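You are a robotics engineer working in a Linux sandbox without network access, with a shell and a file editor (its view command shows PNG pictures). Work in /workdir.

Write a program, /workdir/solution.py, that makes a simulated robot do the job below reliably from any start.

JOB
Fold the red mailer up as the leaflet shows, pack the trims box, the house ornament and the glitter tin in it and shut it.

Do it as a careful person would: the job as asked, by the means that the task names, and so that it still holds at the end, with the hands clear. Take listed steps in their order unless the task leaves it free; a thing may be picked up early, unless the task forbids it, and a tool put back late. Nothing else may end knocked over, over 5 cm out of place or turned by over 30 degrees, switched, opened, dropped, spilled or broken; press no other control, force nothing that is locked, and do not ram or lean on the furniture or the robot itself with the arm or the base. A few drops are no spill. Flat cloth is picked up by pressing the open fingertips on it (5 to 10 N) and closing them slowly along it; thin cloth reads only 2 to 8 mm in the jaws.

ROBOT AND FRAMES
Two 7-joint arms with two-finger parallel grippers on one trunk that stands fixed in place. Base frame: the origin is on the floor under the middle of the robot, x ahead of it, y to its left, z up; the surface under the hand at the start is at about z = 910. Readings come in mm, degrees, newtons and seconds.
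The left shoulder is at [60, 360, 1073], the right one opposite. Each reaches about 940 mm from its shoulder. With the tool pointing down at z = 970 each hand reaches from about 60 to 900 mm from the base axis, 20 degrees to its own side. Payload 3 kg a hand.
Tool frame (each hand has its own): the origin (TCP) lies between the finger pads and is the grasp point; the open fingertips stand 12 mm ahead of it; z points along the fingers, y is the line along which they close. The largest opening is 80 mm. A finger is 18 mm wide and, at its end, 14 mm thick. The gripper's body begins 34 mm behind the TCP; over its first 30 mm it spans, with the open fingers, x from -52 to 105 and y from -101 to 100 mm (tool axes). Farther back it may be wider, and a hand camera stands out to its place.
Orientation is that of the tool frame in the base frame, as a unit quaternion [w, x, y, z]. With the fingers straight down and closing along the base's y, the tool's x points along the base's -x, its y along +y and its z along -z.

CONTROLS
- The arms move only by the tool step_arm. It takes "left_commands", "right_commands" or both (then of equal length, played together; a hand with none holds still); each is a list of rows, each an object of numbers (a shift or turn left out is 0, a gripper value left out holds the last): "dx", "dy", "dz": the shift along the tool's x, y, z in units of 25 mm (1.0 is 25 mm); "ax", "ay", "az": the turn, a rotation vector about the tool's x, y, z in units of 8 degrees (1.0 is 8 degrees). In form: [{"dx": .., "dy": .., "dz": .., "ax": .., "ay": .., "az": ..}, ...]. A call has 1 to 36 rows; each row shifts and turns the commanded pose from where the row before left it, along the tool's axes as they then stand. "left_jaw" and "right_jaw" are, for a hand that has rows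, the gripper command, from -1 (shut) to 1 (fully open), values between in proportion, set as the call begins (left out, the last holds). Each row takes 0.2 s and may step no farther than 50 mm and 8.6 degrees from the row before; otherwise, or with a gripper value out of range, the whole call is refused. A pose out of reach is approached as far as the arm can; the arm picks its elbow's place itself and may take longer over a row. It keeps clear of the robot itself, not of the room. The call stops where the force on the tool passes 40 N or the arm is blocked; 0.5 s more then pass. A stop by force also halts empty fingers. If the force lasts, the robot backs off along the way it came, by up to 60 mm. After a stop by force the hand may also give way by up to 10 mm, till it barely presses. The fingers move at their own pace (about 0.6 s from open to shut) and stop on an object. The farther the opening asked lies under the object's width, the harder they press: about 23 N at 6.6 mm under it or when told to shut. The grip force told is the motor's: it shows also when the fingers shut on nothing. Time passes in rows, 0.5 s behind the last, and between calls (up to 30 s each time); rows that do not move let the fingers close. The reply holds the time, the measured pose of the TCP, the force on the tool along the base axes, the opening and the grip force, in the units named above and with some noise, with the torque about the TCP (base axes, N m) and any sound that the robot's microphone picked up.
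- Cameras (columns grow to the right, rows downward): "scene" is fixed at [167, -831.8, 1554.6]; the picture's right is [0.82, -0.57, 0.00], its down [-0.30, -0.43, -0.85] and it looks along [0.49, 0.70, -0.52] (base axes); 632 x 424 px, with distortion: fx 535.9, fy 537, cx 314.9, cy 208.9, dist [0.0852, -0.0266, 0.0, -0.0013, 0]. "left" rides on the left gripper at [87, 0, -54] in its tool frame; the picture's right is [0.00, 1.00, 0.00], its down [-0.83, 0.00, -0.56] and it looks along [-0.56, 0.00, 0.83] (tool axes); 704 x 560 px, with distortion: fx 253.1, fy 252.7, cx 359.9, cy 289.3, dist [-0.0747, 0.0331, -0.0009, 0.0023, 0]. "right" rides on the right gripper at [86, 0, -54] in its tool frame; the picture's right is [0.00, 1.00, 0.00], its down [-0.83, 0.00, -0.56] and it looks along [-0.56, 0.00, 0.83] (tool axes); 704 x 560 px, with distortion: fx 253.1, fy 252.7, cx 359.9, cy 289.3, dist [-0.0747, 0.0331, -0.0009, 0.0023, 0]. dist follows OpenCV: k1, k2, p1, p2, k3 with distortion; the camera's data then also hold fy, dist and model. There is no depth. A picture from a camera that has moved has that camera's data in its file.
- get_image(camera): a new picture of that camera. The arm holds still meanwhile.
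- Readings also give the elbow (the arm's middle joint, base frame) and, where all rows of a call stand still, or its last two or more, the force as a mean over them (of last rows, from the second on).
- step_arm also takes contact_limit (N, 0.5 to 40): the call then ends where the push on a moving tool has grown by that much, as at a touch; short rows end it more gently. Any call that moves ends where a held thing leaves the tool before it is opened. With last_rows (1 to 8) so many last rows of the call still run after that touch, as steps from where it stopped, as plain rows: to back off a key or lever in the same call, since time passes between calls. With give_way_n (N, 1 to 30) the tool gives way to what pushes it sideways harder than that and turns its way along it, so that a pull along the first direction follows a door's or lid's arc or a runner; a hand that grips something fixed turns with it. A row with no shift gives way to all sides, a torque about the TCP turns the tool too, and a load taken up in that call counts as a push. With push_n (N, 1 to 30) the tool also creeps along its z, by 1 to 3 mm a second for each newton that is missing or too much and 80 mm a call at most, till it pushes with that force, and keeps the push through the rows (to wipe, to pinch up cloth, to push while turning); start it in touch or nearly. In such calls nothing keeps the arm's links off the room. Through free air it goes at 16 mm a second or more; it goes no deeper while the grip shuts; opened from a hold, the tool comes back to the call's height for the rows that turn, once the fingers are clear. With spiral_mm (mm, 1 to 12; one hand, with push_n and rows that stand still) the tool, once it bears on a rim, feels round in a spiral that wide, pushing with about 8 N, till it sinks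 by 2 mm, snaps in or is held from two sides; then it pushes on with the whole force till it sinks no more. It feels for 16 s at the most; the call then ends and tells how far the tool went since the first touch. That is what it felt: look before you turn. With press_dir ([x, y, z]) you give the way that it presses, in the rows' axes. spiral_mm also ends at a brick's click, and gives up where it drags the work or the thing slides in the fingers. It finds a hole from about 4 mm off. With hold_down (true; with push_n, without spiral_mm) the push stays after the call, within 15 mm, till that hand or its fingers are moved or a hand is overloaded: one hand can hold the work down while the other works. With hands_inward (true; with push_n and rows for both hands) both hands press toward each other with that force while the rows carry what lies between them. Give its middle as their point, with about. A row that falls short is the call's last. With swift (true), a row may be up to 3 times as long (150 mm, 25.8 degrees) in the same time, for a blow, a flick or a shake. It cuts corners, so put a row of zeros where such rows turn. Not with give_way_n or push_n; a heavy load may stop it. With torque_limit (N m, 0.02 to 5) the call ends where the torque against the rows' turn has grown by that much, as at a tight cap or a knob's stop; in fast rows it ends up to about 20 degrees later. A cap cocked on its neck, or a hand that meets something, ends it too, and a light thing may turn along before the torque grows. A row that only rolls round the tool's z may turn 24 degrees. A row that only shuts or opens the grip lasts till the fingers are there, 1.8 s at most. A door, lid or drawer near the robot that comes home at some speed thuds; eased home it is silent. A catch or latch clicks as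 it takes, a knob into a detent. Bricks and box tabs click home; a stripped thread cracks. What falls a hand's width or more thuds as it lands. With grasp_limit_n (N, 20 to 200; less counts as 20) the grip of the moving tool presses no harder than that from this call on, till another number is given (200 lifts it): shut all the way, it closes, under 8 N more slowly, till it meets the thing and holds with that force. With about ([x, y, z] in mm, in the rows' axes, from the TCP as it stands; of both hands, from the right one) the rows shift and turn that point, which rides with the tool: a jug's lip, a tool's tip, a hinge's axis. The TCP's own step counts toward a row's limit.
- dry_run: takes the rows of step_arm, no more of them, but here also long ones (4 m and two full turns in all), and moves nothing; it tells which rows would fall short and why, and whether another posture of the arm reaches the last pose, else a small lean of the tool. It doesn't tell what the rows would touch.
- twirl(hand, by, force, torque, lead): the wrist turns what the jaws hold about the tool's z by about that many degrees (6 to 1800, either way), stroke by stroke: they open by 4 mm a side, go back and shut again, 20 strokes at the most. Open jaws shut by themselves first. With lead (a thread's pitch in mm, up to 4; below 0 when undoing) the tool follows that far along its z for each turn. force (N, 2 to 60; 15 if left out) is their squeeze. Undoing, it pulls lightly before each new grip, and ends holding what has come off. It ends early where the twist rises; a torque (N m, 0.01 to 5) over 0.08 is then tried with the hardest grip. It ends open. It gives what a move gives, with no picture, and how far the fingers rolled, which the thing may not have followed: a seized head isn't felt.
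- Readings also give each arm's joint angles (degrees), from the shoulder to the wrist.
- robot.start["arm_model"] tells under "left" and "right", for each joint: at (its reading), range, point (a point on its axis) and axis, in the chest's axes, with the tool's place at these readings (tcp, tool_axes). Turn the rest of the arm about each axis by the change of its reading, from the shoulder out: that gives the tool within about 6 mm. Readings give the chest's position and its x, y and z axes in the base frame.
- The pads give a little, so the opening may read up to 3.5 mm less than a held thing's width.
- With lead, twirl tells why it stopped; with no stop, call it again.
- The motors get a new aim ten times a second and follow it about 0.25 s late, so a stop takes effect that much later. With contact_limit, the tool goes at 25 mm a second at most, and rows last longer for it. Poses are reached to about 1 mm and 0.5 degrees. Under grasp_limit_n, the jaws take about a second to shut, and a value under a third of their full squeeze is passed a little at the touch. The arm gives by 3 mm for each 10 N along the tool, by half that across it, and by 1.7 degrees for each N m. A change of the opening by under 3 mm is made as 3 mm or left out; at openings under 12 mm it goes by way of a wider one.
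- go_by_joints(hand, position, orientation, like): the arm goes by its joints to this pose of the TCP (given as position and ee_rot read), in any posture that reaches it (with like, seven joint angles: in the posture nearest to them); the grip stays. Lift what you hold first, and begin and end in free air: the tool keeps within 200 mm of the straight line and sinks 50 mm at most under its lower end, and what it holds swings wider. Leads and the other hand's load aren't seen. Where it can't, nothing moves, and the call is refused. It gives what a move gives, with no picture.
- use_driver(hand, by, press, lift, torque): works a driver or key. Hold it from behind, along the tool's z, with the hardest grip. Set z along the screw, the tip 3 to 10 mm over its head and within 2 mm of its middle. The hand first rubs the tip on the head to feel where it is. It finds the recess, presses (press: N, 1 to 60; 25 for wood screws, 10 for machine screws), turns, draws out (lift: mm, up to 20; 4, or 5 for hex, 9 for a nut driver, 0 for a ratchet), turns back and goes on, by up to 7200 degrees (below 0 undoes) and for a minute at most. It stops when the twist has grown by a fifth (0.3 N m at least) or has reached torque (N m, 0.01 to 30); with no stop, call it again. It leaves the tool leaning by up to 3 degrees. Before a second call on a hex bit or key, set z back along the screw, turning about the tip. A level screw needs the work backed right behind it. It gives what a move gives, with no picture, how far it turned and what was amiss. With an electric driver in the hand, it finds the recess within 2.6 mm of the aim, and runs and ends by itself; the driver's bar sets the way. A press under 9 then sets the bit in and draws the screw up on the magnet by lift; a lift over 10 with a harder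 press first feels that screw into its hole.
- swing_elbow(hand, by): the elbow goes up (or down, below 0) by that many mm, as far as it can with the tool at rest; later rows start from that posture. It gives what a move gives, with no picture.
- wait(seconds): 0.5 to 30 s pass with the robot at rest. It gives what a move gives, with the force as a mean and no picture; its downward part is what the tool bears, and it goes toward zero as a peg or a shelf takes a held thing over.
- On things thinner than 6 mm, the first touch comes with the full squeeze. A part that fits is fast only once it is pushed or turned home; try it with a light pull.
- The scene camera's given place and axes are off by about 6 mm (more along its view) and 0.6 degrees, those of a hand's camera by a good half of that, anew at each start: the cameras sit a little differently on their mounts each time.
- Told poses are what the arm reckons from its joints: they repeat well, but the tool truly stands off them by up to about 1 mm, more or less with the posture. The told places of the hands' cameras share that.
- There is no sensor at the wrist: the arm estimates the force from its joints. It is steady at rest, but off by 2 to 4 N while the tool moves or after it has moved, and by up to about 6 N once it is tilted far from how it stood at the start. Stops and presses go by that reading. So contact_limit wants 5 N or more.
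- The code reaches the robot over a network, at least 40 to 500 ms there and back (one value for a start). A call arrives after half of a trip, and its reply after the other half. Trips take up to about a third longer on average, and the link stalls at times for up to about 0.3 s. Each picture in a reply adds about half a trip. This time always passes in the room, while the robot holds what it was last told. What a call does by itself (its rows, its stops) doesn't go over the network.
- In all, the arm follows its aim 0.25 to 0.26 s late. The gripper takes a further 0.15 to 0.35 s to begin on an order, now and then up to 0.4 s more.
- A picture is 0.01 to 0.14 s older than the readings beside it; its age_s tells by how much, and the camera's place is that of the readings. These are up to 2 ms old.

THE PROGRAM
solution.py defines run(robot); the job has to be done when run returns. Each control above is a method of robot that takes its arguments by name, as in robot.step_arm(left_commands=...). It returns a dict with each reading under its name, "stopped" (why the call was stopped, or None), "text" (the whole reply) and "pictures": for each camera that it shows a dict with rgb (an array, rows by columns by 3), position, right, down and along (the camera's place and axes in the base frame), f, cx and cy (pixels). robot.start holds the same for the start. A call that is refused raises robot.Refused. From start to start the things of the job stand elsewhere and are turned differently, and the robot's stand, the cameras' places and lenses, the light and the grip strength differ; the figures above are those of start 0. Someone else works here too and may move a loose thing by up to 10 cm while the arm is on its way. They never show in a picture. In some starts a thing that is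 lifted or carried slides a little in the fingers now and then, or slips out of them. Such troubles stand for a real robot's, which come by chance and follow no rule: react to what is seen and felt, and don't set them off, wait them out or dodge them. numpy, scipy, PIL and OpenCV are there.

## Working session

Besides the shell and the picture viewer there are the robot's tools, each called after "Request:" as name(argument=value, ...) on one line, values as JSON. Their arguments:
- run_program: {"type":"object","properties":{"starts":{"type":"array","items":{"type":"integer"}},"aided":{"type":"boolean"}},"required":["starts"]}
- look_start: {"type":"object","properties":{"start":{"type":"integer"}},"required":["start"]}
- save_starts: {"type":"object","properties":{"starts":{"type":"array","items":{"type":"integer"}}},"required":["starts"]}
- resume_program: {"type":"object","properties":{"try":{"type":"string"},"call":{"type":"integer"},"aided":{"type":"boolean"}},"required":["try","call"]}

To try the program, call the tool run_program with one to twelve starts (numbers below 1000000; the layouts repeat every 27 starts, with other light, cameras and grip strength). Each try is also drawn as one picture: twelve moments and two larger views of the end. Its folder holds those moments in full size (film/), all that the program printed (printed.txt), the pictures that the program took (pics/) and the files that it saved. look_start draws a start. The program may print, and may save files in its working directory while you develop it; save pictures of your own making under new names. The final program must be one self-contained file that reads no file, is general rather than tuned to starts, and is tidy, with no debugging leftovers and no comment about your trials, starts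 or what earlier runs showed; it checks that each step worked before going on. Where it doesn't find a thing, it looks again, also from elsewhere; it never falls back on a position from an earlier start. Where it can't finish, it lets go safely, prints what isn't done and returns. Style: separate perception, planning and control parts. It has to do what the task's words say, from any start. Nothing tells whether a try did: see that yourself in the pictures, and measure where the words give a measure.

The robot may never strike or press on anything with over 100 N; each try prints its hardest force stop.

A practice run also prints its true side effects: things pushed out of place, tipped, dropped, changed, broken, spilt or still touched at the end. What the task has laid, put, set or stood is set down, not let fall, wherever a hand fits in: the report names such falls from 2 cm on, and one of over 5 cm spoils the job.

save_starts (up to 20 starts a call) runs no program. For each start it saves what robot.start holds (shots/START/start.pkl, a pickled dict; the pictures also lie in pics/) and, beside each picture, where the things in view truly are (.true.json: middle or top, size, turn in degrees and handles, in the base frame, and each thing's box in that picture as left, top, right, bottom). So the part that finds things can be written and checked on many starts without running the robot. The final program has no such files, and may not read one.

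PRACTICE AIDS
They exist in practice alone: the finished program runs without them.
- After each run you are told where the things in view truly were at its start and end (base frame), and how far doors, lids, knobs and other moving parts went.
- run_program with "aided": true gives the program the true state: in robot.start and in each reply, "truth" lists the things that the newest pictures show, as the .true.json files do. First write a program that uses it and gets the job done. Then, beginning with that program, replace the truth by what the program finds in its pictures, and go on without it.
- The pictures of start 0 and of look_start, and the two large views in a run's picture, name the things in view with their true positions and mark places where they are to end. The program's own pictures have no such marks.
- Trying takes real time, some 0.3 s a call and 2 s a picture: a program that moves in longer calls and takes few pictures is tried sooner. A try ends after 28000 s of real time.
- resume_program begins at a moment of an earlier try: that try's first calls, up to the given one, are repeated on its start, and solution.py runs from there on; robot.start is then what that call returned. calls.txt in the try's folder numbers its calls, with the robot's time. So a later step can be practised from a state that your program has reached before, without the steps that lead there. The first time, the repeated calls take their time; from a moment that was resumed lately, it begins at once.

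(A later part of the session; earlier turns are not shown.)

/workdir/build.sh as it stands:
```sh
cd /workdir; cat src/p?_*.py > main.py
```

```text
truly, at the start (base frame, mm): red mailer middle [728.0, 101.0, 911.0], turned 65.0 degrees; trims box middle [853.0, -226.0, 919.0], turned -95.0 degrees; red mailer inside top [724.0, 102.0, 913.0], turned 65.0 degrees; house ornament middle [662.0, -224.0, 919.0], turned 85.0 degrees; glitter tin middle [771.0, -135.0, 919.0], turned 156.0 degrees; red mailer back wall middle [648.0, 138.0, 911.0], turned to -0.0 degrees (shut 90.0, open 0.0); red mailer lid middle [570.0, 175.0, 911.0], turned to -0.0 degrees (shut 90.0, open 0.0); red mailer left back ear middle [599.0, 30.0, 911.0], turned to 0.0 degrees (shut 90.0, open 0.0); red mailer right back ear middle [700.0, 245.0, 911.0], turned to 0.0 degrees (shut 90.0, open 0.0); red mailer left lid wing middle [523.0, 73.0, 911.0], turned to 0.0 degrees (shut 90.0, open 0.0); red mailer right lid wing middle [618.0, 276.0, 911.0], turned to 0.0 degrees (shut 90.0, open 0.0); window wall middle [542.0, -340.0, 949.0], turned -135.0 degrees; red mailer tuck flap middle [495.0, 210.0, 911.0], turned to -0.0 degrees (shut 90.0, open 0.0); window wall middle [572.0, -370.0, 949.0], turned -135.0 degrees; red mailer left outer wall middle [672.0, -19.0, 911.0], turned to -0.0 degrees (shut 90.0, open 0.0); red mailer right outer wall middle [784.0, 221.0, 911.0], turned to -0.0 degrees (shut 90.0, open 0.0)
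truly, at the end (base frame, mm): red mailer right wall top middle [619.0, 5.0, 980.0], turned to 88.5 degrees (shut 90.0, open 0.0); red mailer left wall top middle [620.0, 195.0, 980.0], turned to 88.7 degrees (shut 90.0, open 0.0); red mailer left front ear middle [590.0, 195.0, 944.0], turned to 89.5 degrees (shut 90.0, open 0.0); red mailer left lid wing middle [622.0, 187.0, 952.0], turned to 89.8 degrees (shut 90.0, open 0.0); red mailer right lid wing middle [621.0, 13.0, 952.0], turned to 90.7 degrees (shut 90.0, open 0.0); red mailer right outer wall middle [619.0, 1.0, 946.0], turned to 89.6 degrees (shut 90.0, open 0.0); red mailer left outer wall middle [620.0, 198.0, 946.0], turned to 89.6 degrees (shut 90.0, open 0.0); red mailer right inner wall middle [619.0, 9.0, 946.0], turned to 90.9 degrees (shut 90.0, open 0.0); red mailer left inner wall middle [620.0, 191.0, 946.0], turned to 90.7 degrees (shut 90.0, open 0.0); red mailer lid middle [620.0, 100.0, 977.0], turned to 91.2 degrees (shut 90.0, open 0.0); red mailer front wall middle [565.0, 100.0, 945.0], turned to 89.3 degrees (shut 90.0, open 0.0); window wall middle [542.0, -340.0, 949.0], turned -135.0 degrees; dishwasher tablet middle [720.0, 410.0, 917.0], turned -66.0 degrees; snowy tree middle [665.0, -307.0, 957.0], turned -90.0 degrees; dishwasher program dial middle [553.0, 365.0, 797.0], turned to 0.0 degrees (shut 0.0, open 240.0); window wall middle [572.0, -370.0, 949.0], turned -135.0 degrees
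truly, parts that move: red mailer back wall turns from 90 (shut) to 0 (open) degrees: -0 at the start, -0.7 to 149.5 on the way, 91.1 at the end; red mailer lid turns from 90 (shut) to 0 (open) degrees: -0 at the start, -7.1 to 91.2 on the way, 91.2 at the end; red mailer left back ear turns from 90 (shut) to 0 (open) degrees: 0 at the start, -30.5 to 131.7 on the way, 89.5 at the end; red mailer right back ear turns from 90 (shut) to 0 (open) degrees: 0 at the start, -30.5 to 134.6 on the way, 89.5 at the end; red mailer left lid wing turns from 90 (shut) to 0 (open) degrees: 0 at the start, 0 to 169.5 on the way, 89.8 at the end; red mailer right lid wing turns from 90 (shut) to 0 (open) degrees: 0 at the start, -1.4 to 171.3 on the way, 90.7 at the end; red mailer tuck flap turns from 90 (shut) to 0 (open) degrees: -0 at the start, -0.1 to 108.6 on the way, 88.4 at the end; red mailer left outer wall turns from 90 (shut) to 0 (open) degrees: -0 at the start, -2.1 to 90.4 on the way, 89.6 at the end
Trying to lay the blank out: stopped in row 9 (left hand): the force on the tool changed by as much as was asked.
```

```bash
cd /workdir && bash build.sh && cmp main.py main_v157.py; awk 'length>120' main.py | wc -l; wc -l main.py; grep -n "INBOX\|TROUBLE\|resists\|isn't seen" runs/157_start138/log.txt | head -40; ls runs/157_start138 | head -30
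```

```text
0
2547 main.py
299:== TROUBLE #423 the thing left the fingers
367:  #529 INBOX trims box [ 32.8 -10.6   0. ]
372:== TROUBLE #533 the house ornament isn't seen in the box
410:== TROUBLE #595 the thing left the fingers
443:  #647 INBOX glitter tin [-62.   -1.9  -0. ]
507:  #747 INBOX glitter tin [-53.   -0.1  -0. ]
516:  #762 INBOX trims box [44.8 -9.8  0. ]
517:  #762 INBOX glitter tin [-45.    0.8  -0. ]
527:  #777 INBOX trims box [52.8 -9.9 -1. ]
528:  #777 INBOX glitter tin [-33.    2.6  -0. ]
537:  #792 INBOX trims box [ 59.8 -10.   -1. ]
538:  #792 INBOX glitter tin [-23.    2.4  -0. ]
561:== TROUBLE #827 the lid resists at 81 degrees
579:== TROUBLE #855 the lid resists at 81 degrees
calls.txt
film
film.png
job0.pkl
job1.pkl
job10.pkl
job11.pkl
job12.pkl
job13.pkl
job2.pkl
job3.pkl
job4.pkl
job5.pkl
job6.pkl
job7.pkl
job8.pkl
job9.pkl
log.txt
pics
printed.txt
solution.py
survey.pkl
views.pkl
```

View /workdir/runs/157_start138/film.png

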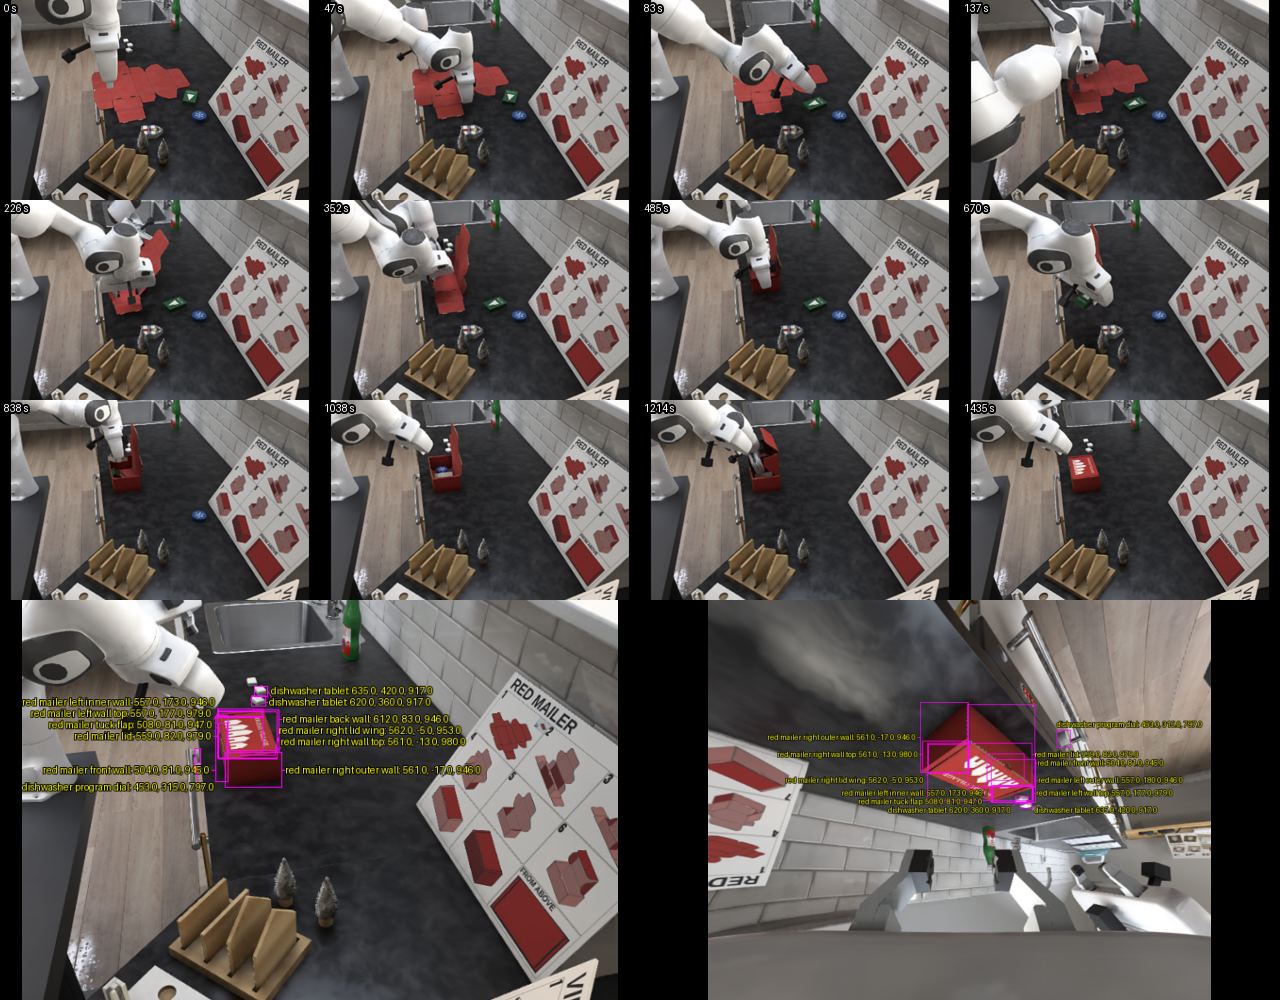

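```bash
cd /workdir && sed -n '355,412p;500,600p' runs/157_start138/log.txt | cut -c1-200; ls runs/157_start138/pics | tail -60 | tr '\n' ' '
```

```text
 #518 house ornament True [ 674 -213 -161] err (array([-0.9, -2.6,  0. , -0.1]), 0) [293.8 109.5   9. ]
  .#519 t=826 pick_up>grip:1964 r p[ 673 -208  927] F[ 0 -1  2] w70.3 g0  | [  15   24   -2  108   11   49 -103]
  .#520 t=828 pick_up>grip:1965 r p[ 673 -208  927] F[ 0 -1  2] w49.4 g28  HELD[ 4.  -0.2  7.5] tilt 0 | [  15   24   -2  108   11   50 -103]
  .#521 MOVED house ornament [ 674 -211  919 -161] -> [ 675 -213  951 -162    0] since 520
  .#521 t=829 pick_up>grip:1966 r p[ 674 -210  959] F[ 0  1 -2] w49.4 g28  HELD[ 3.7 -0.4  7.5] tilt 0 | [  14   21   -3  106   10   53 -102]
  .#524 MOVED house ornament [ 675 -213  951 -162] -> [ 537   56 1038   92    1] since 521
  .#524 t=838 put_in>carry:2029 r p[ 540   56 1045] F[-1  0  0] w49.4 g28  HELD[4.1 0.1 6.9] tilt 1 | [ 37  13   5 106  -7  55  44]
  .#525 MOVED house ornament [ 537   56 1038   92] -> [ 557   81 1028   92    1] since 524
  .#525 t=840 put_in>carry:2029 r p[ 561   81 1036] F[1 0 1] w49.4 g28  HELD[4.9 0.3 7.3] tilt 1 | [38 19  6 99 -8 56 45]
 #527 check put_in 0.58 [0.8 1.7 0.1] true [ 0.   0.3 -0.1]
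  .#529 MOVED trims box [542  50 948 -89] -> [550  49 922 -89   0] since 527
  .#529 MOVED house ornament [ 557   81 1028   92] -> [558  82 943  91   0] since 527
  #529 INBOX trims box [ 32.8 -10.6   0. ]
  .#529 t=843 pack>put_in:2401 r p[561  82 951] F[-1  0  1] w49.4 g28  HELD[ 15.3 -32.5  27. ] tilt 0 HELD[4.2 0.3 7.2] tilt 0 | [ 38  26   5 103  -9  47  47]
  .#530 t=845 pack>put_in:2403 r p[561  82 951] F[-1  0  1] w56.2 g0  | [ 38  26   5 103  -9  47  47]
  .#532 t=848 pack>put_in:2409 r p[ 561   82 1041] F[1 1 0] w56.2 g0  | [37 20  6 98 -8 58 46]
 #533 house ornament False [563  82  91] err (array([  5. ,  -5.3, -12. ,   0.1]), 31) [-5.3 -1.9 24. ]
== TROUBLE #533 the house ornament isn't seen in the box
  .#535 t=854 stand_by>travel:1811 r p[ 428 -370 1201] F[0 1 1] w56.2 g0  | [ 27 -38 -21 132 -12  84  11]
  .#536 t=856 stand_by>travel:1811 l p[ 430  390 1200] F[2 1 0] w29.6 g0  | [  3 -34  -6 132  -3  82  -1]
  .#538 t=860 look>retire:1719 r p[ 453  -80 1144] F[ 0 -1  1] w56.2 g0  | [ 49 -30 -14 149  -1  25 -11]
  #539 go_by_joints retire>take_posture:1600  [  7 -32  27 147  40  33 -40] [  3 -34  -6 132  -3  82  -1]
  .#541 t=866 look>retire:1719 l p[ 447  239 1145] F[ 0 -2 -2] w29.6 g0  | [ 25 -44 -12 158  14  36 -38]
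 #543 pack>look 0.89 [560  82 -89] err [-0.1 -0.3  0. ]
  .#545 t=871 stand_by>travel:1811 l p[ 430  390 1200] F[2 0 1] w29.6 g0  | [  2 -34  -5 132  -3  82  -2]
  .#547 t=875 glance>travel:1811 r p[ 533   81 1199] F[0 0 1] w56.2 g0  | [ -5  19  60  86 -25  78  57]
  .#549 t=878 stand_by>travel:1811 l p[ 430  390 1200] F[1 2 1] w29.6 g0  | [  2 -34  -5 132  -3  82  -2]
  .#551 t=881 glance>travel:1811 r p[ 599 -150 1200] F[-1  1  1] w56.2 g0  | [-29  -5  50 106   0  68  21]
  .#553 t=884 stand_by>travel:1811 l p[ 430  390 1200] F[2 0 1] w29.6 g0  | [  2 -34  -5 132  -3  82  -2]
  .#555 t=887 glance>travel:1811 r p[ 720  -50 1200] F[0 1 0] w56.2 g0  | [ -2  37  48  60 -33  86  38]
  .#557 t=890 stand_by>travel:1811 l p[ 430  390 1200] F[-1  0 -2] w29.6 g0  | [  2 -34  -5 132  -2  82  -2]
  .#559 t=893 glance>travel:1811 r p[ 519 -280 1199] F[1 0 1] w56.2 g0  | [-33 -30  36 126  18  70  -5]
  .#562 t=896 stand_by>travel:1811 r p[ 429 -369 1200] F[ 2  0 -1] w56.2 g0  | [-34 -38  24 132  15  84 -16]
  .#564 t=899 glance>travel:1811 l p[ 621  250 1200] F[1 0 1] w29.6 g0  | [  7  -5   5 108  -2  67  12]
  .#567 t=903 stand_by>travel:1811 l p[ 430  390 1199] F[1 1 0] w29.6 g0  | [  3 -34  -6 133  -3  82  -1]
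  .#569 t=910 glance>travel:1811 r p[ 510   34 1172] F[1 0 1] w56.2 g0  | [ -6  -2  55 111 -36  61 -96]
  .#571 t=912 stand_by>travel:1811 l p[ 430  390 1200] F[0 1 1] w29.6 g0  | [  3 -34  -5 132  -3  82  -1]
  .#573 t=914 glance>travel:1811 r p[ 558  136 1168] F[0 0 1] w56.2 g0  | [ 13  29  54  82 -58  81 -88]
 #574 house ornament True [556  90  91] err (array([ -2. ,   3.3, -15. ,  -0.4]), 31) [-5.4 -1.8 24. ]
  .#576 t=921 look>retire:1719 r p[ 453  -82 1145] F[ 0 -1  0] w56.2 g0  | [  0 -34  33 146  46  36 -44]
  .#578 t=925 look>retire:1719 l p[ 446  239 1146] F[-2 -1  0] w29.6 g0  | [ 25 -45 -11 158  15  36 -39]
 #580 pack>look 0.89 [560  81 -89] err [-0.1 -0.5  0. ]
== 10 pack the glitter tin call 580 t=925
  .#582 t=931 stand_by>travel:1811 l p[ 430  390 1200] F[ 2  0 -2] w29.6 g0  | [  1 -34  -5 132  -2  82  -2]
  .#585 t=935 pick_up>come_over:1924 r p[ 790 -245 1021] F[1 0 1] w70.3 g0  | [-10  39  27  74 -18  68  17]
 #586 glitter tin True [ 794 -244    1] err (array([  0. ,   0.6,   0. , -29.8]), 0) [330.6 228.2   9. ]
  .#588 t=939 pick_up>grip:1962 r p[ 793 -244  960] F[ 1 -1  2] w70.3 g0  | [ -9  42  26  77 -20  62  18]
 #589 glitter tin True [ 794 -244    2] err (array([ -0.5,   1.1,   0. , -28.8]), 0) [330.6 228.2   9. ]
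  .#590 t=941 pick_up>grip:1964 r p[ 793 -244  926] F[ 0 -1  1] w70.3 g0  | [ -9  44  25  79 -21  58  18]
  .#591 t=944 pick_up>grip:1965 r p[ 794 -244  926] F[ 0 -1  0] w50.2 g28  HELD[-0.1  0.4  7.4] tilt 1 | [ -9  44  25  79 -21  58  18]
  .#592 MOVED glitter tin [ 794 -244  919   30] -> [ 794 -244  952   30    1] since 591
  .#592 t=945 pick_up>grip:1966 r p[ 792 -245  959] F[ 0 -1 -1] w50.2 g28  HELD[-1.3  0.8  7. ] tilt 1 | [ -9  42  25  78 -20  61  18]
  .#595 MOVED glitter tin [ 794 -244  952   30] -> [ 593 -216  919   29    0] since 592
  .#595 t=949 put_in>carry:2029 r p[ 541 -211  958] F[2 0 0] w10.6 g0  | [-18   0  35 138  -2  39  18]
  #595 put_in>carry:2029 stopped in row 13 (right hand): the held thing left the tool; the commanded pose is now the measured one
== TROUBLE #595 the thing left the fingers
  .#597 t=953 stand_by>travel:1811 r p[ 429 -370 1200] F[0 1 0] w0.0 g22  | [-20 -36  14 133   8  82 -10]
  .#598 t=954 stand_by>travel:1811 l p[ 430  390 1200] F[1 1 0] w29.6 g0  | [  1 -34  -5 132  -2  82  -2]
  .#736 t=1179 look>retire:1719 l p[ 446  240 1145] F[-1 -1  0] w69.5 g0 rlw=91 tf=50 | [ 22 -44  -9 158  18  37 -41]
 #738 crease_tuck>look 0.91 [559  81 -89] err [-0.5  0.2  0. ] t=50+1 rw=91-0
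== 13 shut the lid call 738 t=1179
  .#740 t=1185 clear_side_walls>approach:1709 l p[ 469  320 1095] F[1 0 1] w79.8 g0 rlw=91 tf=50 | [-20 -35  34 149 -18  52  28]
  .#742 t=1187 clear_side_walls>approach:1711 l p[ 511  168 1080] F[0 2 0] w79.8 g0 tf=50 rlw=91 | [-25 -15  56 130 -25  63  48]
 #744 check clear_side_walls 0.86 [0.3 1.5 0.1] true [ 0.5 -0.2 -0. ]
  .#746 t=1190 shut_lid>clear_side_walls:2480 l p[541 168 973] F[0 4 4] w79.8 g0 tf=50 | [-26  10  59 129 -51  62  70]
  #747 INBOX glitter tin [-53.   -0.1  -0. ]
  .#747 t=1194 shut_lid>clear_side_walls:2481 l p[543 158 972] F[2 0 0] w79.8 g0 tf=50 | [-26  13  61 127 -52  65  71]
  .#749 t=1197 shut_lid>clear_side_walls:2482 l p[ 513  158 1078] F[ 0  3 -1] w79.8 g0 tf=50 rlw=91 | [-27 -12  59 128 -26  64  50]
  .#751 t=1202 look>retire:1719 l p[ 446  240 1144] F[ 0 -1 -2] w79.8 g0 rlw=91 tf=50 | [ 22 -44  -8 158  18  36 -41]
 #753 clear_side_walls>look 0.91 [559  81 -89] err [-0.4  0.5  0. ] t=50+1 rw=91-0
  .#755 t=1208 clear_side_walls>approach:1709 l p[ 470  320 1095] F[0 1 1] w79.8 g0 rlw=91 tf=50 | [-20 -34  34 149 -19  52  28]
  .#757 t=1210 clear_side_walls>approach:1711 l p[ 513  169 1079] F[0 0 0] w79.8 g0 tf=50 rlw=91 | [-27 -15  58 129 -25  63  48]
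 #759 check clear_side_walls 0.85 [0.4 0.6 0.2] true [ 0.4 -0.5 -0. ]
  .#761 t=1214 shut_lid>clear_side_walls:2480 l p[541 169 973] F[-1  2  0] w79.8 g0 tf=50 | [-30  11  64 128 -52  63  70]
  #762 INBOX trims box [44.8 -9.8  0. ]
  #762 INBOX glitter tin [-45.    0.8  -0. ]
  .#762 t=1218 shut_lid>clear_side_walls:2481 l p[543 159 973] F[1 2 0] w79.8 g0 tf=50 | [-28  13  63 127 -52  65  71]
  .#764 t=1220 shut_lid>clear_side_walls:2482 l p[ 512  159 1079] F[ 3  1 -1] w79.8 g0 tf=50 rlw=91 | [-30 -15  61 129 -24  63  48]
  .#766 t=1226 look>retire:1719 l p[ 446  241 1145] F[ 0 -1 -2] w79.8 g0 rlw=91 tf=50 | [ 22 -44  -8 158  18  36 -42]
 #768 clear_side_walls>look 0.91 [559  81 -89] err [-0.3  0.3  0. ] t=50+1 rw=91-0
  .#770 t=1232 clear_side_walls>approach:1709 l p[ 470  322 1095] F[-2  2 -1] w79.8 g0 rlw=91 tf=50 | [-22 -35  36 149 -17  51  26]
  .#772 t=1233 clear_side_walls>approach:1711 l p[ 512  170 1080] F[ 1  3 -1] w79.8 g0 tf=50 rlw=91 | [-28 -16  59 130 -24  62  48]
 #774 check clear_side_walls 0.86 [0.  1.1 0.2] true [ 0.3 -0.3 -0. ]
  .#776 t=1237 shut_lid>clear_side_walls:2480 l p[542 169 973] F[-1  1  1] w79.8 g0 tf=50 | [-33  13  66 128 -53  64  70]
  .#777 MOVED glitter tin [559 126 922  11] -> [561 114 922  11   0] since 776
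  #777 INBOX trims box [52.8 -9.9 -1. ]
  #777 INBOX glitter tin [-33.    2.6  -0. ]
  .#777 t=1241 shut_lid>clear_side_walls:2481 l p[544 158 973] F[2 0 2] w79.8 g0 tf=50 | [-30  14  65 127 -54  66  72]
  .#779 t=1244 shut_lid>clear_side_walls:2482 l p[ 512  159 1079] F[1 3 0] w79.8 g0 tf=50 rlw=91 | [-31 -16  63 129 -23  62  48]
  .#781 t=1249 look>retire:1719 l p[ 446  240 1144] F[-1  1 -1] w79.8 g0 rlw=91 tf=50 | [ 21 -44  -7 158  20  36 -43]
 #783 clear_side_walls>look 0.91 [559  81 -89] err [-0.4  0.2  0. ] t=50+1 rw=91-0
  .#785 t=1254 clear_side_walls>approach:1709 l p[ 470  321 1093] F[-1  1  0] w79.8 g0 rlw=91 tf=50 | [-22 -36  36 150 -16  51  26]
  .#787 t=1256 clear_side_walls>approach:1711 l p[ 512  169 1079] F[0 5 0] w79.8 g0 tf=50 rlw=91 | [-31 -17  61 130 -22  62  46]
 #789 check clear_side_walls 0.84 [0.3 0.7 0.2] true [ 0.4 -0.2 -0. ]
  .#791 t=1260 shut_lid>clear_side_walls:2480 l p[542 168 974] F[0 1 2] w79.8 g0 tf=50 | [-35  14  69 128 -54  65  72]
  #792 INBOX trims box [ 59.8 -10.   -1. ]
  #792 INBOX glitter tin [-23.    2.4  -0. ]
  .#792 t=1264 shut_lid>clear_side_walls:2481 l p[542 159 973] F[ 1  2 -1] w79.8 g0 tf=50 | [-32  16  68 126 -55  67  72]
  .#794 t=1267 shut_lid>clear_side_walls:2482 l p[ 512  158 1078] F[ 1  1 -2] w79.8 g0 tf=50 rlw=91 | [-34 -17  65 129 -22  62  46]
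  .#796 t=1272 look>retire:1719 l p[ 446  240 1145] F[ 0  0 -1] w79.8 g0 rlw=91 tf=50 | [ 20 -44  -6 158  21  37 -43]
 #798 clear_side_walls>look 0.91 [559  81 -89] err [-0.4  0.1  0. ] t=50+1 rw=91-1
  .#800 t=1277 shut_lid>approach:1709 r p[ 478 -161 1095] F[1 1 1] w35.7 g0 rlw=91 tf=50 | [  1 -24  24 141   6  50 -70]
  .#802 t=1279 shut_lid>approach:1711 r p[ 625   83 1155] F[-1  0  0] w35.7 g0 tf=50 rlw=91 | [ 12  29  38  74 -26  75 -40]
  .#804 t=1286 hold_left_wall>approach:1709 l p[ 470  321 1095] F[-3 -2 -1] w69.5 g0 tf=50 rlw=91 | [ 16  -8 -39 140  65  96  44]
  .#806 t=1288 hold_left_wall>approach:1711 l p[ 557  189 1010] F[-1 -3 -1] w69.5 g0 tf=50 rlw=91 | [ 24  13 -28 131  87  90  37]
 #807 check hold_left_wall 0.75 [-0.5 -2.5  0.1] true [ 0.4 -0.1 -0. ]
  .#808 t=1289 hold_down>press:1613 l p[556 187 996] F[ 1 -3 -3] w69.5 g0 tf=50 rlw=91 | [ 24  15 -28 131  88  90  35]
  .#809 t=1291 hold_down>press:1617 l p[557 187 992] F[-2 -4 10] w69.5 g0 tf=50 rlw=91 | [ 24  16 -28 131  88  90  34]
  .#810 t=1292 hold_down>press:1617 l p[557 186 991] F[-1 -2 18] w69.5 g0 tf=50 rlw=91 | [ 23  16 -27 131  88  91  34]
  .#811 t=1294 hold_down>press:1619 l p[557 186 991] F[ 0 -2 18] w69.5 g0 lwt=93 liw=87 tf=50 rlw=91 | [ 23  16 -27 131  88  91  34]
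  .#813 t=1302 shut_lid:2495 r p[ 527   81 1019] F[-2  1  5] w36.5 g3 lwt=94 tf=112 l=60 liw=86 rlw=91 | [ 14  14  34 116 -45  39 -14]
  .#815 t=1310 shut_lid:2495 r p[ 509   80 1003] F[-2 -7 33] w36.1 g2 lwt=94 tf=98 liw=85 l=79 rlw=92 | [ 10  18  39 111 -24  50 -30]
  .#816 t=1311 shut_lid:2495 r p[ 509   80 1003] F[-1 -6 33] w36.5 g1 lwt=94 tf=98 liw=85 l=79 rlw=92 | [ 10  18  39 111 -24  50 -30]
  .#818 t=1314 shut_lid:2497 r p[ 507   79 1078] F[1 0 0] w35.7 g0 lwt=94 liw=85 l=78 tf=99 | [  8  13  41 106 -17  60 -36]
  .#819 t=1316 leave_left_wall>ease_off:1626 l p[ 556  188 1001] F[ 0  0 -2] w69.5 g0 lwt=93 liw=85 l=78 tf=99 | [ 23  14 -27 132  88  90  35]
  .#821 t=1317 shut_lid>leave_left_wall:2450 l p[ 555  257 1031] F[ 0 -2 -1] w69.5 g0 lwt=93 l=78 tf=99 liw=85 rlw=92 | [ 18  12 -31 130  80  95  38]
  .#823 t=1322 look>retire:1719 r p[ 452  -82 1145] F[ 0 -1 -1] w35.7 g0 lwt=93 liw=85 l=78 tf=99 | [  6 -32  27 147  41  33 -41]
  .#825 t=1329 look>retire:1719 l p[ 446  238 1146] F[1 0 0] w69.5 g0 lwt=93 rlw=92 liw=85 tf=99 | [ 18 -44  -4 157  22  38 -44]
 #827 shut_lid>look 0.89 [558  82 -89] err [-0.6 -0.4 -0. ] t=99+0 rw=92-2 lt=93-4 li=85+4
== TROUBLE #827 the lid resists at 81 degrees
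 #829 begin>look 0.89 [558  81 -89] err [-0.5 -0.6 -0. ] t=99+0 rw=92-2 lt=93-4 li=85+4
  .#831 t=1337 shut_lid>approach:1709 r p[ 479 -161 1095] F[0 1 2] w35.7 g0 lwt=93 rlw=92 liw=85 | [  0 -22  25 138   7  55 -71]
  .#833 t=1340 shut_lid>approach:1711 r p[ 515   80 1040] F[0 0 1] w35.7 g0 l=78 tf=99 rlw=92 lwt=93 | [  6  18  42 107 -21  56 -33]
  .#835 t=1346 hold_left_wall>approach:1709 l p[ 470  319 1096] F[-1 -2  0] w69.5 g0 l=78 tf=99 rlw=92 lwt=93 | [ 14  -8 -36 141  66  96  44]
  .#837 t=1348 hold_left_wall>approach:1711 l p[ 556  188 1010] F[-1 -2  0] w69.5 g0 lwt=93 liw=85 l=78 tf=99 rlw=92 | [ 22  13 -26 132  87  89  37]
 #838 check hold_left_wall 0.84 [-1.5 -2.1  0.3] true [0.5 0.6 0. ]
  .#839 t=1350 hold_down>press:1613 l p[557 188 995] F[ 0 -1 -2] w69.5 g0 lwt=93 liw=85 l=78 tf=99 rlw=92 | [ 21  15 -25 131  87  90  35]
  .#840 t=1352 hold_down>press:1617 l p[558 187 992] F[-3 -3 11] w70.3 g1 lwt=93 liw=85 l=78 tf=99 rlw=91 | [ 21  16 -25 131  88  90  34]
  .#841 t=1353 hold_down>press:1617 l p[558 187 991] F[-1 -3 18] w70.3 g2 lwt=93 liw=85 l=78 tf=99 rlw=91 | [ 21  16 -25 131  88  90  34]
  .#842 t=1354 hold_down>press:1619 l p[558 187 991] F[-1 -1 19] w70.3 g1 lwt=93 liw=85 l=78 tf=99 rlw=91 | [ 21  16 -25 131  88  90  34]
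  .#844 t=1362 shut_lid:2495 r p[ 509   81 1003] F[-2 -6 32] w36.1 g2 lwt=93 tf=97 liw=85 l=80 rlw=92 | [  8  19  41 111 -25  50 -29]
  .#846 t=1365 shut_lid:2497 r p[ 508   80 1078] F[-1  0  0] w35.7 g0 lwt=93 liw=85 l=79 tf=98 | [  6  14  43 106 -18  60 -35]
  .#847 t=1367 leave_left_wall>ease_off:1626 l p[ 557  188 1000] F[-1  0 -1] w69.5 g0 lwt=93 liw=85 l=79 tf=98 | [ 21  14 -25 131  87  90  36]
  .#849 t=1368 shut_lid>leave_left_wall:2450 l p[ 556  258 1031] F[-1 -2  0] w69.5 g0 lwt=93 l=79 tf=98 liw=85 rlw=93 | [ 16  12 -29 130  80  95  38]
  .#851 t=1373 look>retire:1719 r p[ 451  -81 1144] F[1 0 0] w35.7 g0 lwt=93 liw=85 l=79 tf=98 | [  5 -33  29 147  43  33 -42]
  .#853 t=1380 look>retire:1719 l p[ 446  239 1146] F[ 0 -2 -2] w69.5 g0 lwt=93 rlw=93 liw=85 tf=98 | [ 16 -44  -3 157  24  38 -45]
 #855 shut_lid>look 0.90 [559  82 -89] err [-0.4 -0.2  0. ] t=98+1 rw=93-2 lt=93-4 li=85+4
== TROUBLE #855 the lid resists at 81 degrees
 #857 begin>look 0.90 [559  82 -89] err [-0.4 -0.2  0. ] t=98+2 rw=93-1 lt=93-4 li=85+4
  .#859 t=1391 shut_lid>approach:1709 r p[ 478 -160 1094] F[0 0 0] w35.7 g0 lwt=93 rlw=93 liw=85 | [ -3 -22  28 138   9  54 -72]
  .#861 t=1394 shut_lid>approach:1711 r p[ 516   82 1039] F[0 0 0] w35.7 g0 l=79 tf=98 lwt=93 rlw=93 liw=85 | [  6  18  43 106 -22  56 -32]
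  .#863 t=1401 hold_left_wall>approach:1709 l p[ 470  320 1096] F[ 0 -2 -1] w69.5 g0 l=79 tf=98 lwt=93 rlw=93 liw=85 | [ 11  -8 -34 141  66  97  44]
  .#865 t=1403 hold_left_wall>approach:1711 l p[ 557  189 1012] F[-1 -3 -1] w69.5 g0 lwt=93 liw=85 l=79 tf=98 rlw=93 | [ 20  12 -24 131  86  89  37]
 #866 check hold_left_wall 0.84 [-1.1 -2.1  0.2] true [ 0.4  0.2 -0. ]
  .#867 t=1404 hold_down>press:1613 l p[557 188 995] F[ 1 -1 -1] w69.5 g0 lwt=93 liw=85 l=79 tf=98 rlw=93 | [ 19  15 -23 131  87  89  35]
  .#868 t=1406 hold_down>press:1617 l p[557 188 991] F[ 2 -2  9] w69.5 g0 lwt=93 liw=85 l=79 tf=98 rlw=92 | [ 19  15 -23 131  88  89  34]
  .#869 t=1408 hold_down>press:1617 l p[557 188 991] F[ 1 -1 19] w69.5 g0 lwt=93 liw=85 l=79 tf=98 rlw=91 | [ 19  15 -23 131  88  90  34]
  .#870 t=1409 hold_down>press:1619 l p[557 188 991] F[ 1 -1 18] w69.5 g0 lwt=93 liw=85 l=79 tf=98 rlw=91 | [ 19  15 -23 131  88  90  34]
  .#872 t=1416 shut_lid:2495 r p[507  80 988] F[0 2 3] w35.7 g0 lwt=93 liw=85 | [  6  21  43 111 -26  50 -28]
  .#874 t=1419 shut_lid:2497 r p[ 507   80 1078] F[ 0  1 -2] w35.7 g0 lwt=93 liw=85 | [  3  14  46 106 -19  60 -34]
  .#875 t=1421 leave_left_wall>ease_off:1626 l p[ 556  188 1000] F[-3  0 -1] w69.5 g0 lwt=93 liw=85 | [ 19  14 -23 132  87  89  36]
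  .#877 t=1422 shut_lid>leave_left_wall:2450 l p[ 555  258 1030] F[ 2  0 -1] w69.5 g0 lwt=93 liw=85 | [ 14  11 -27 130  79  95  38]
  .#879 t=1427 look>retire:1719 r p[ 451  -82 1144] F[-1  0  0] w35.7 g0 lwt=93 liw=85 | [  2 -34  31 147  44  34 -42]
  .#881 t=1434 look>retire:1719 l p[ 445  240 1145] F[-1  0  0] w69.5 g0 lwt=93 liw=85 | [ 15 -44  -2 157  26  38 -47]
 #883 shut_lid>look 0.86 [559  82 -89] err [-0.3 -0.1  0.1] lt=93-4 li=85+4
== END call 883 t=1434
797_left.json 797_left.png 802_right.json 802_right.png 803_left.json 803_left.png 811_right.json 811_right.png 812_left.json 812_left.png 817_right.json 817_right.png 818_left.json 818_left.png 827_right.json 827_right.png 828_left.json 828_left.png 833_right.json 833_right.png 834_left.json 834_left.png 842_right.json 842_right.png 843_left.json 843_left.png 848_right.json 848_right.png 849_left.json 849_left.png 857_right.json 857_right.png 858_left.json 858_left.png 868_left.json 868_left.png 887_right.json 887_right.png 888_left.json 888_left.png 889_right.json 889_right.png 890_left.json 890_left.png 900_left.json 900_left.png 916_right.json 916_right.png 917_left.json 917_left.png 918_right.json 918_right.png 919_left.json 919_left.png 928_left.json 928_left.png 945_right.json 945_right.png 946_left.json 946_left.png 
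```

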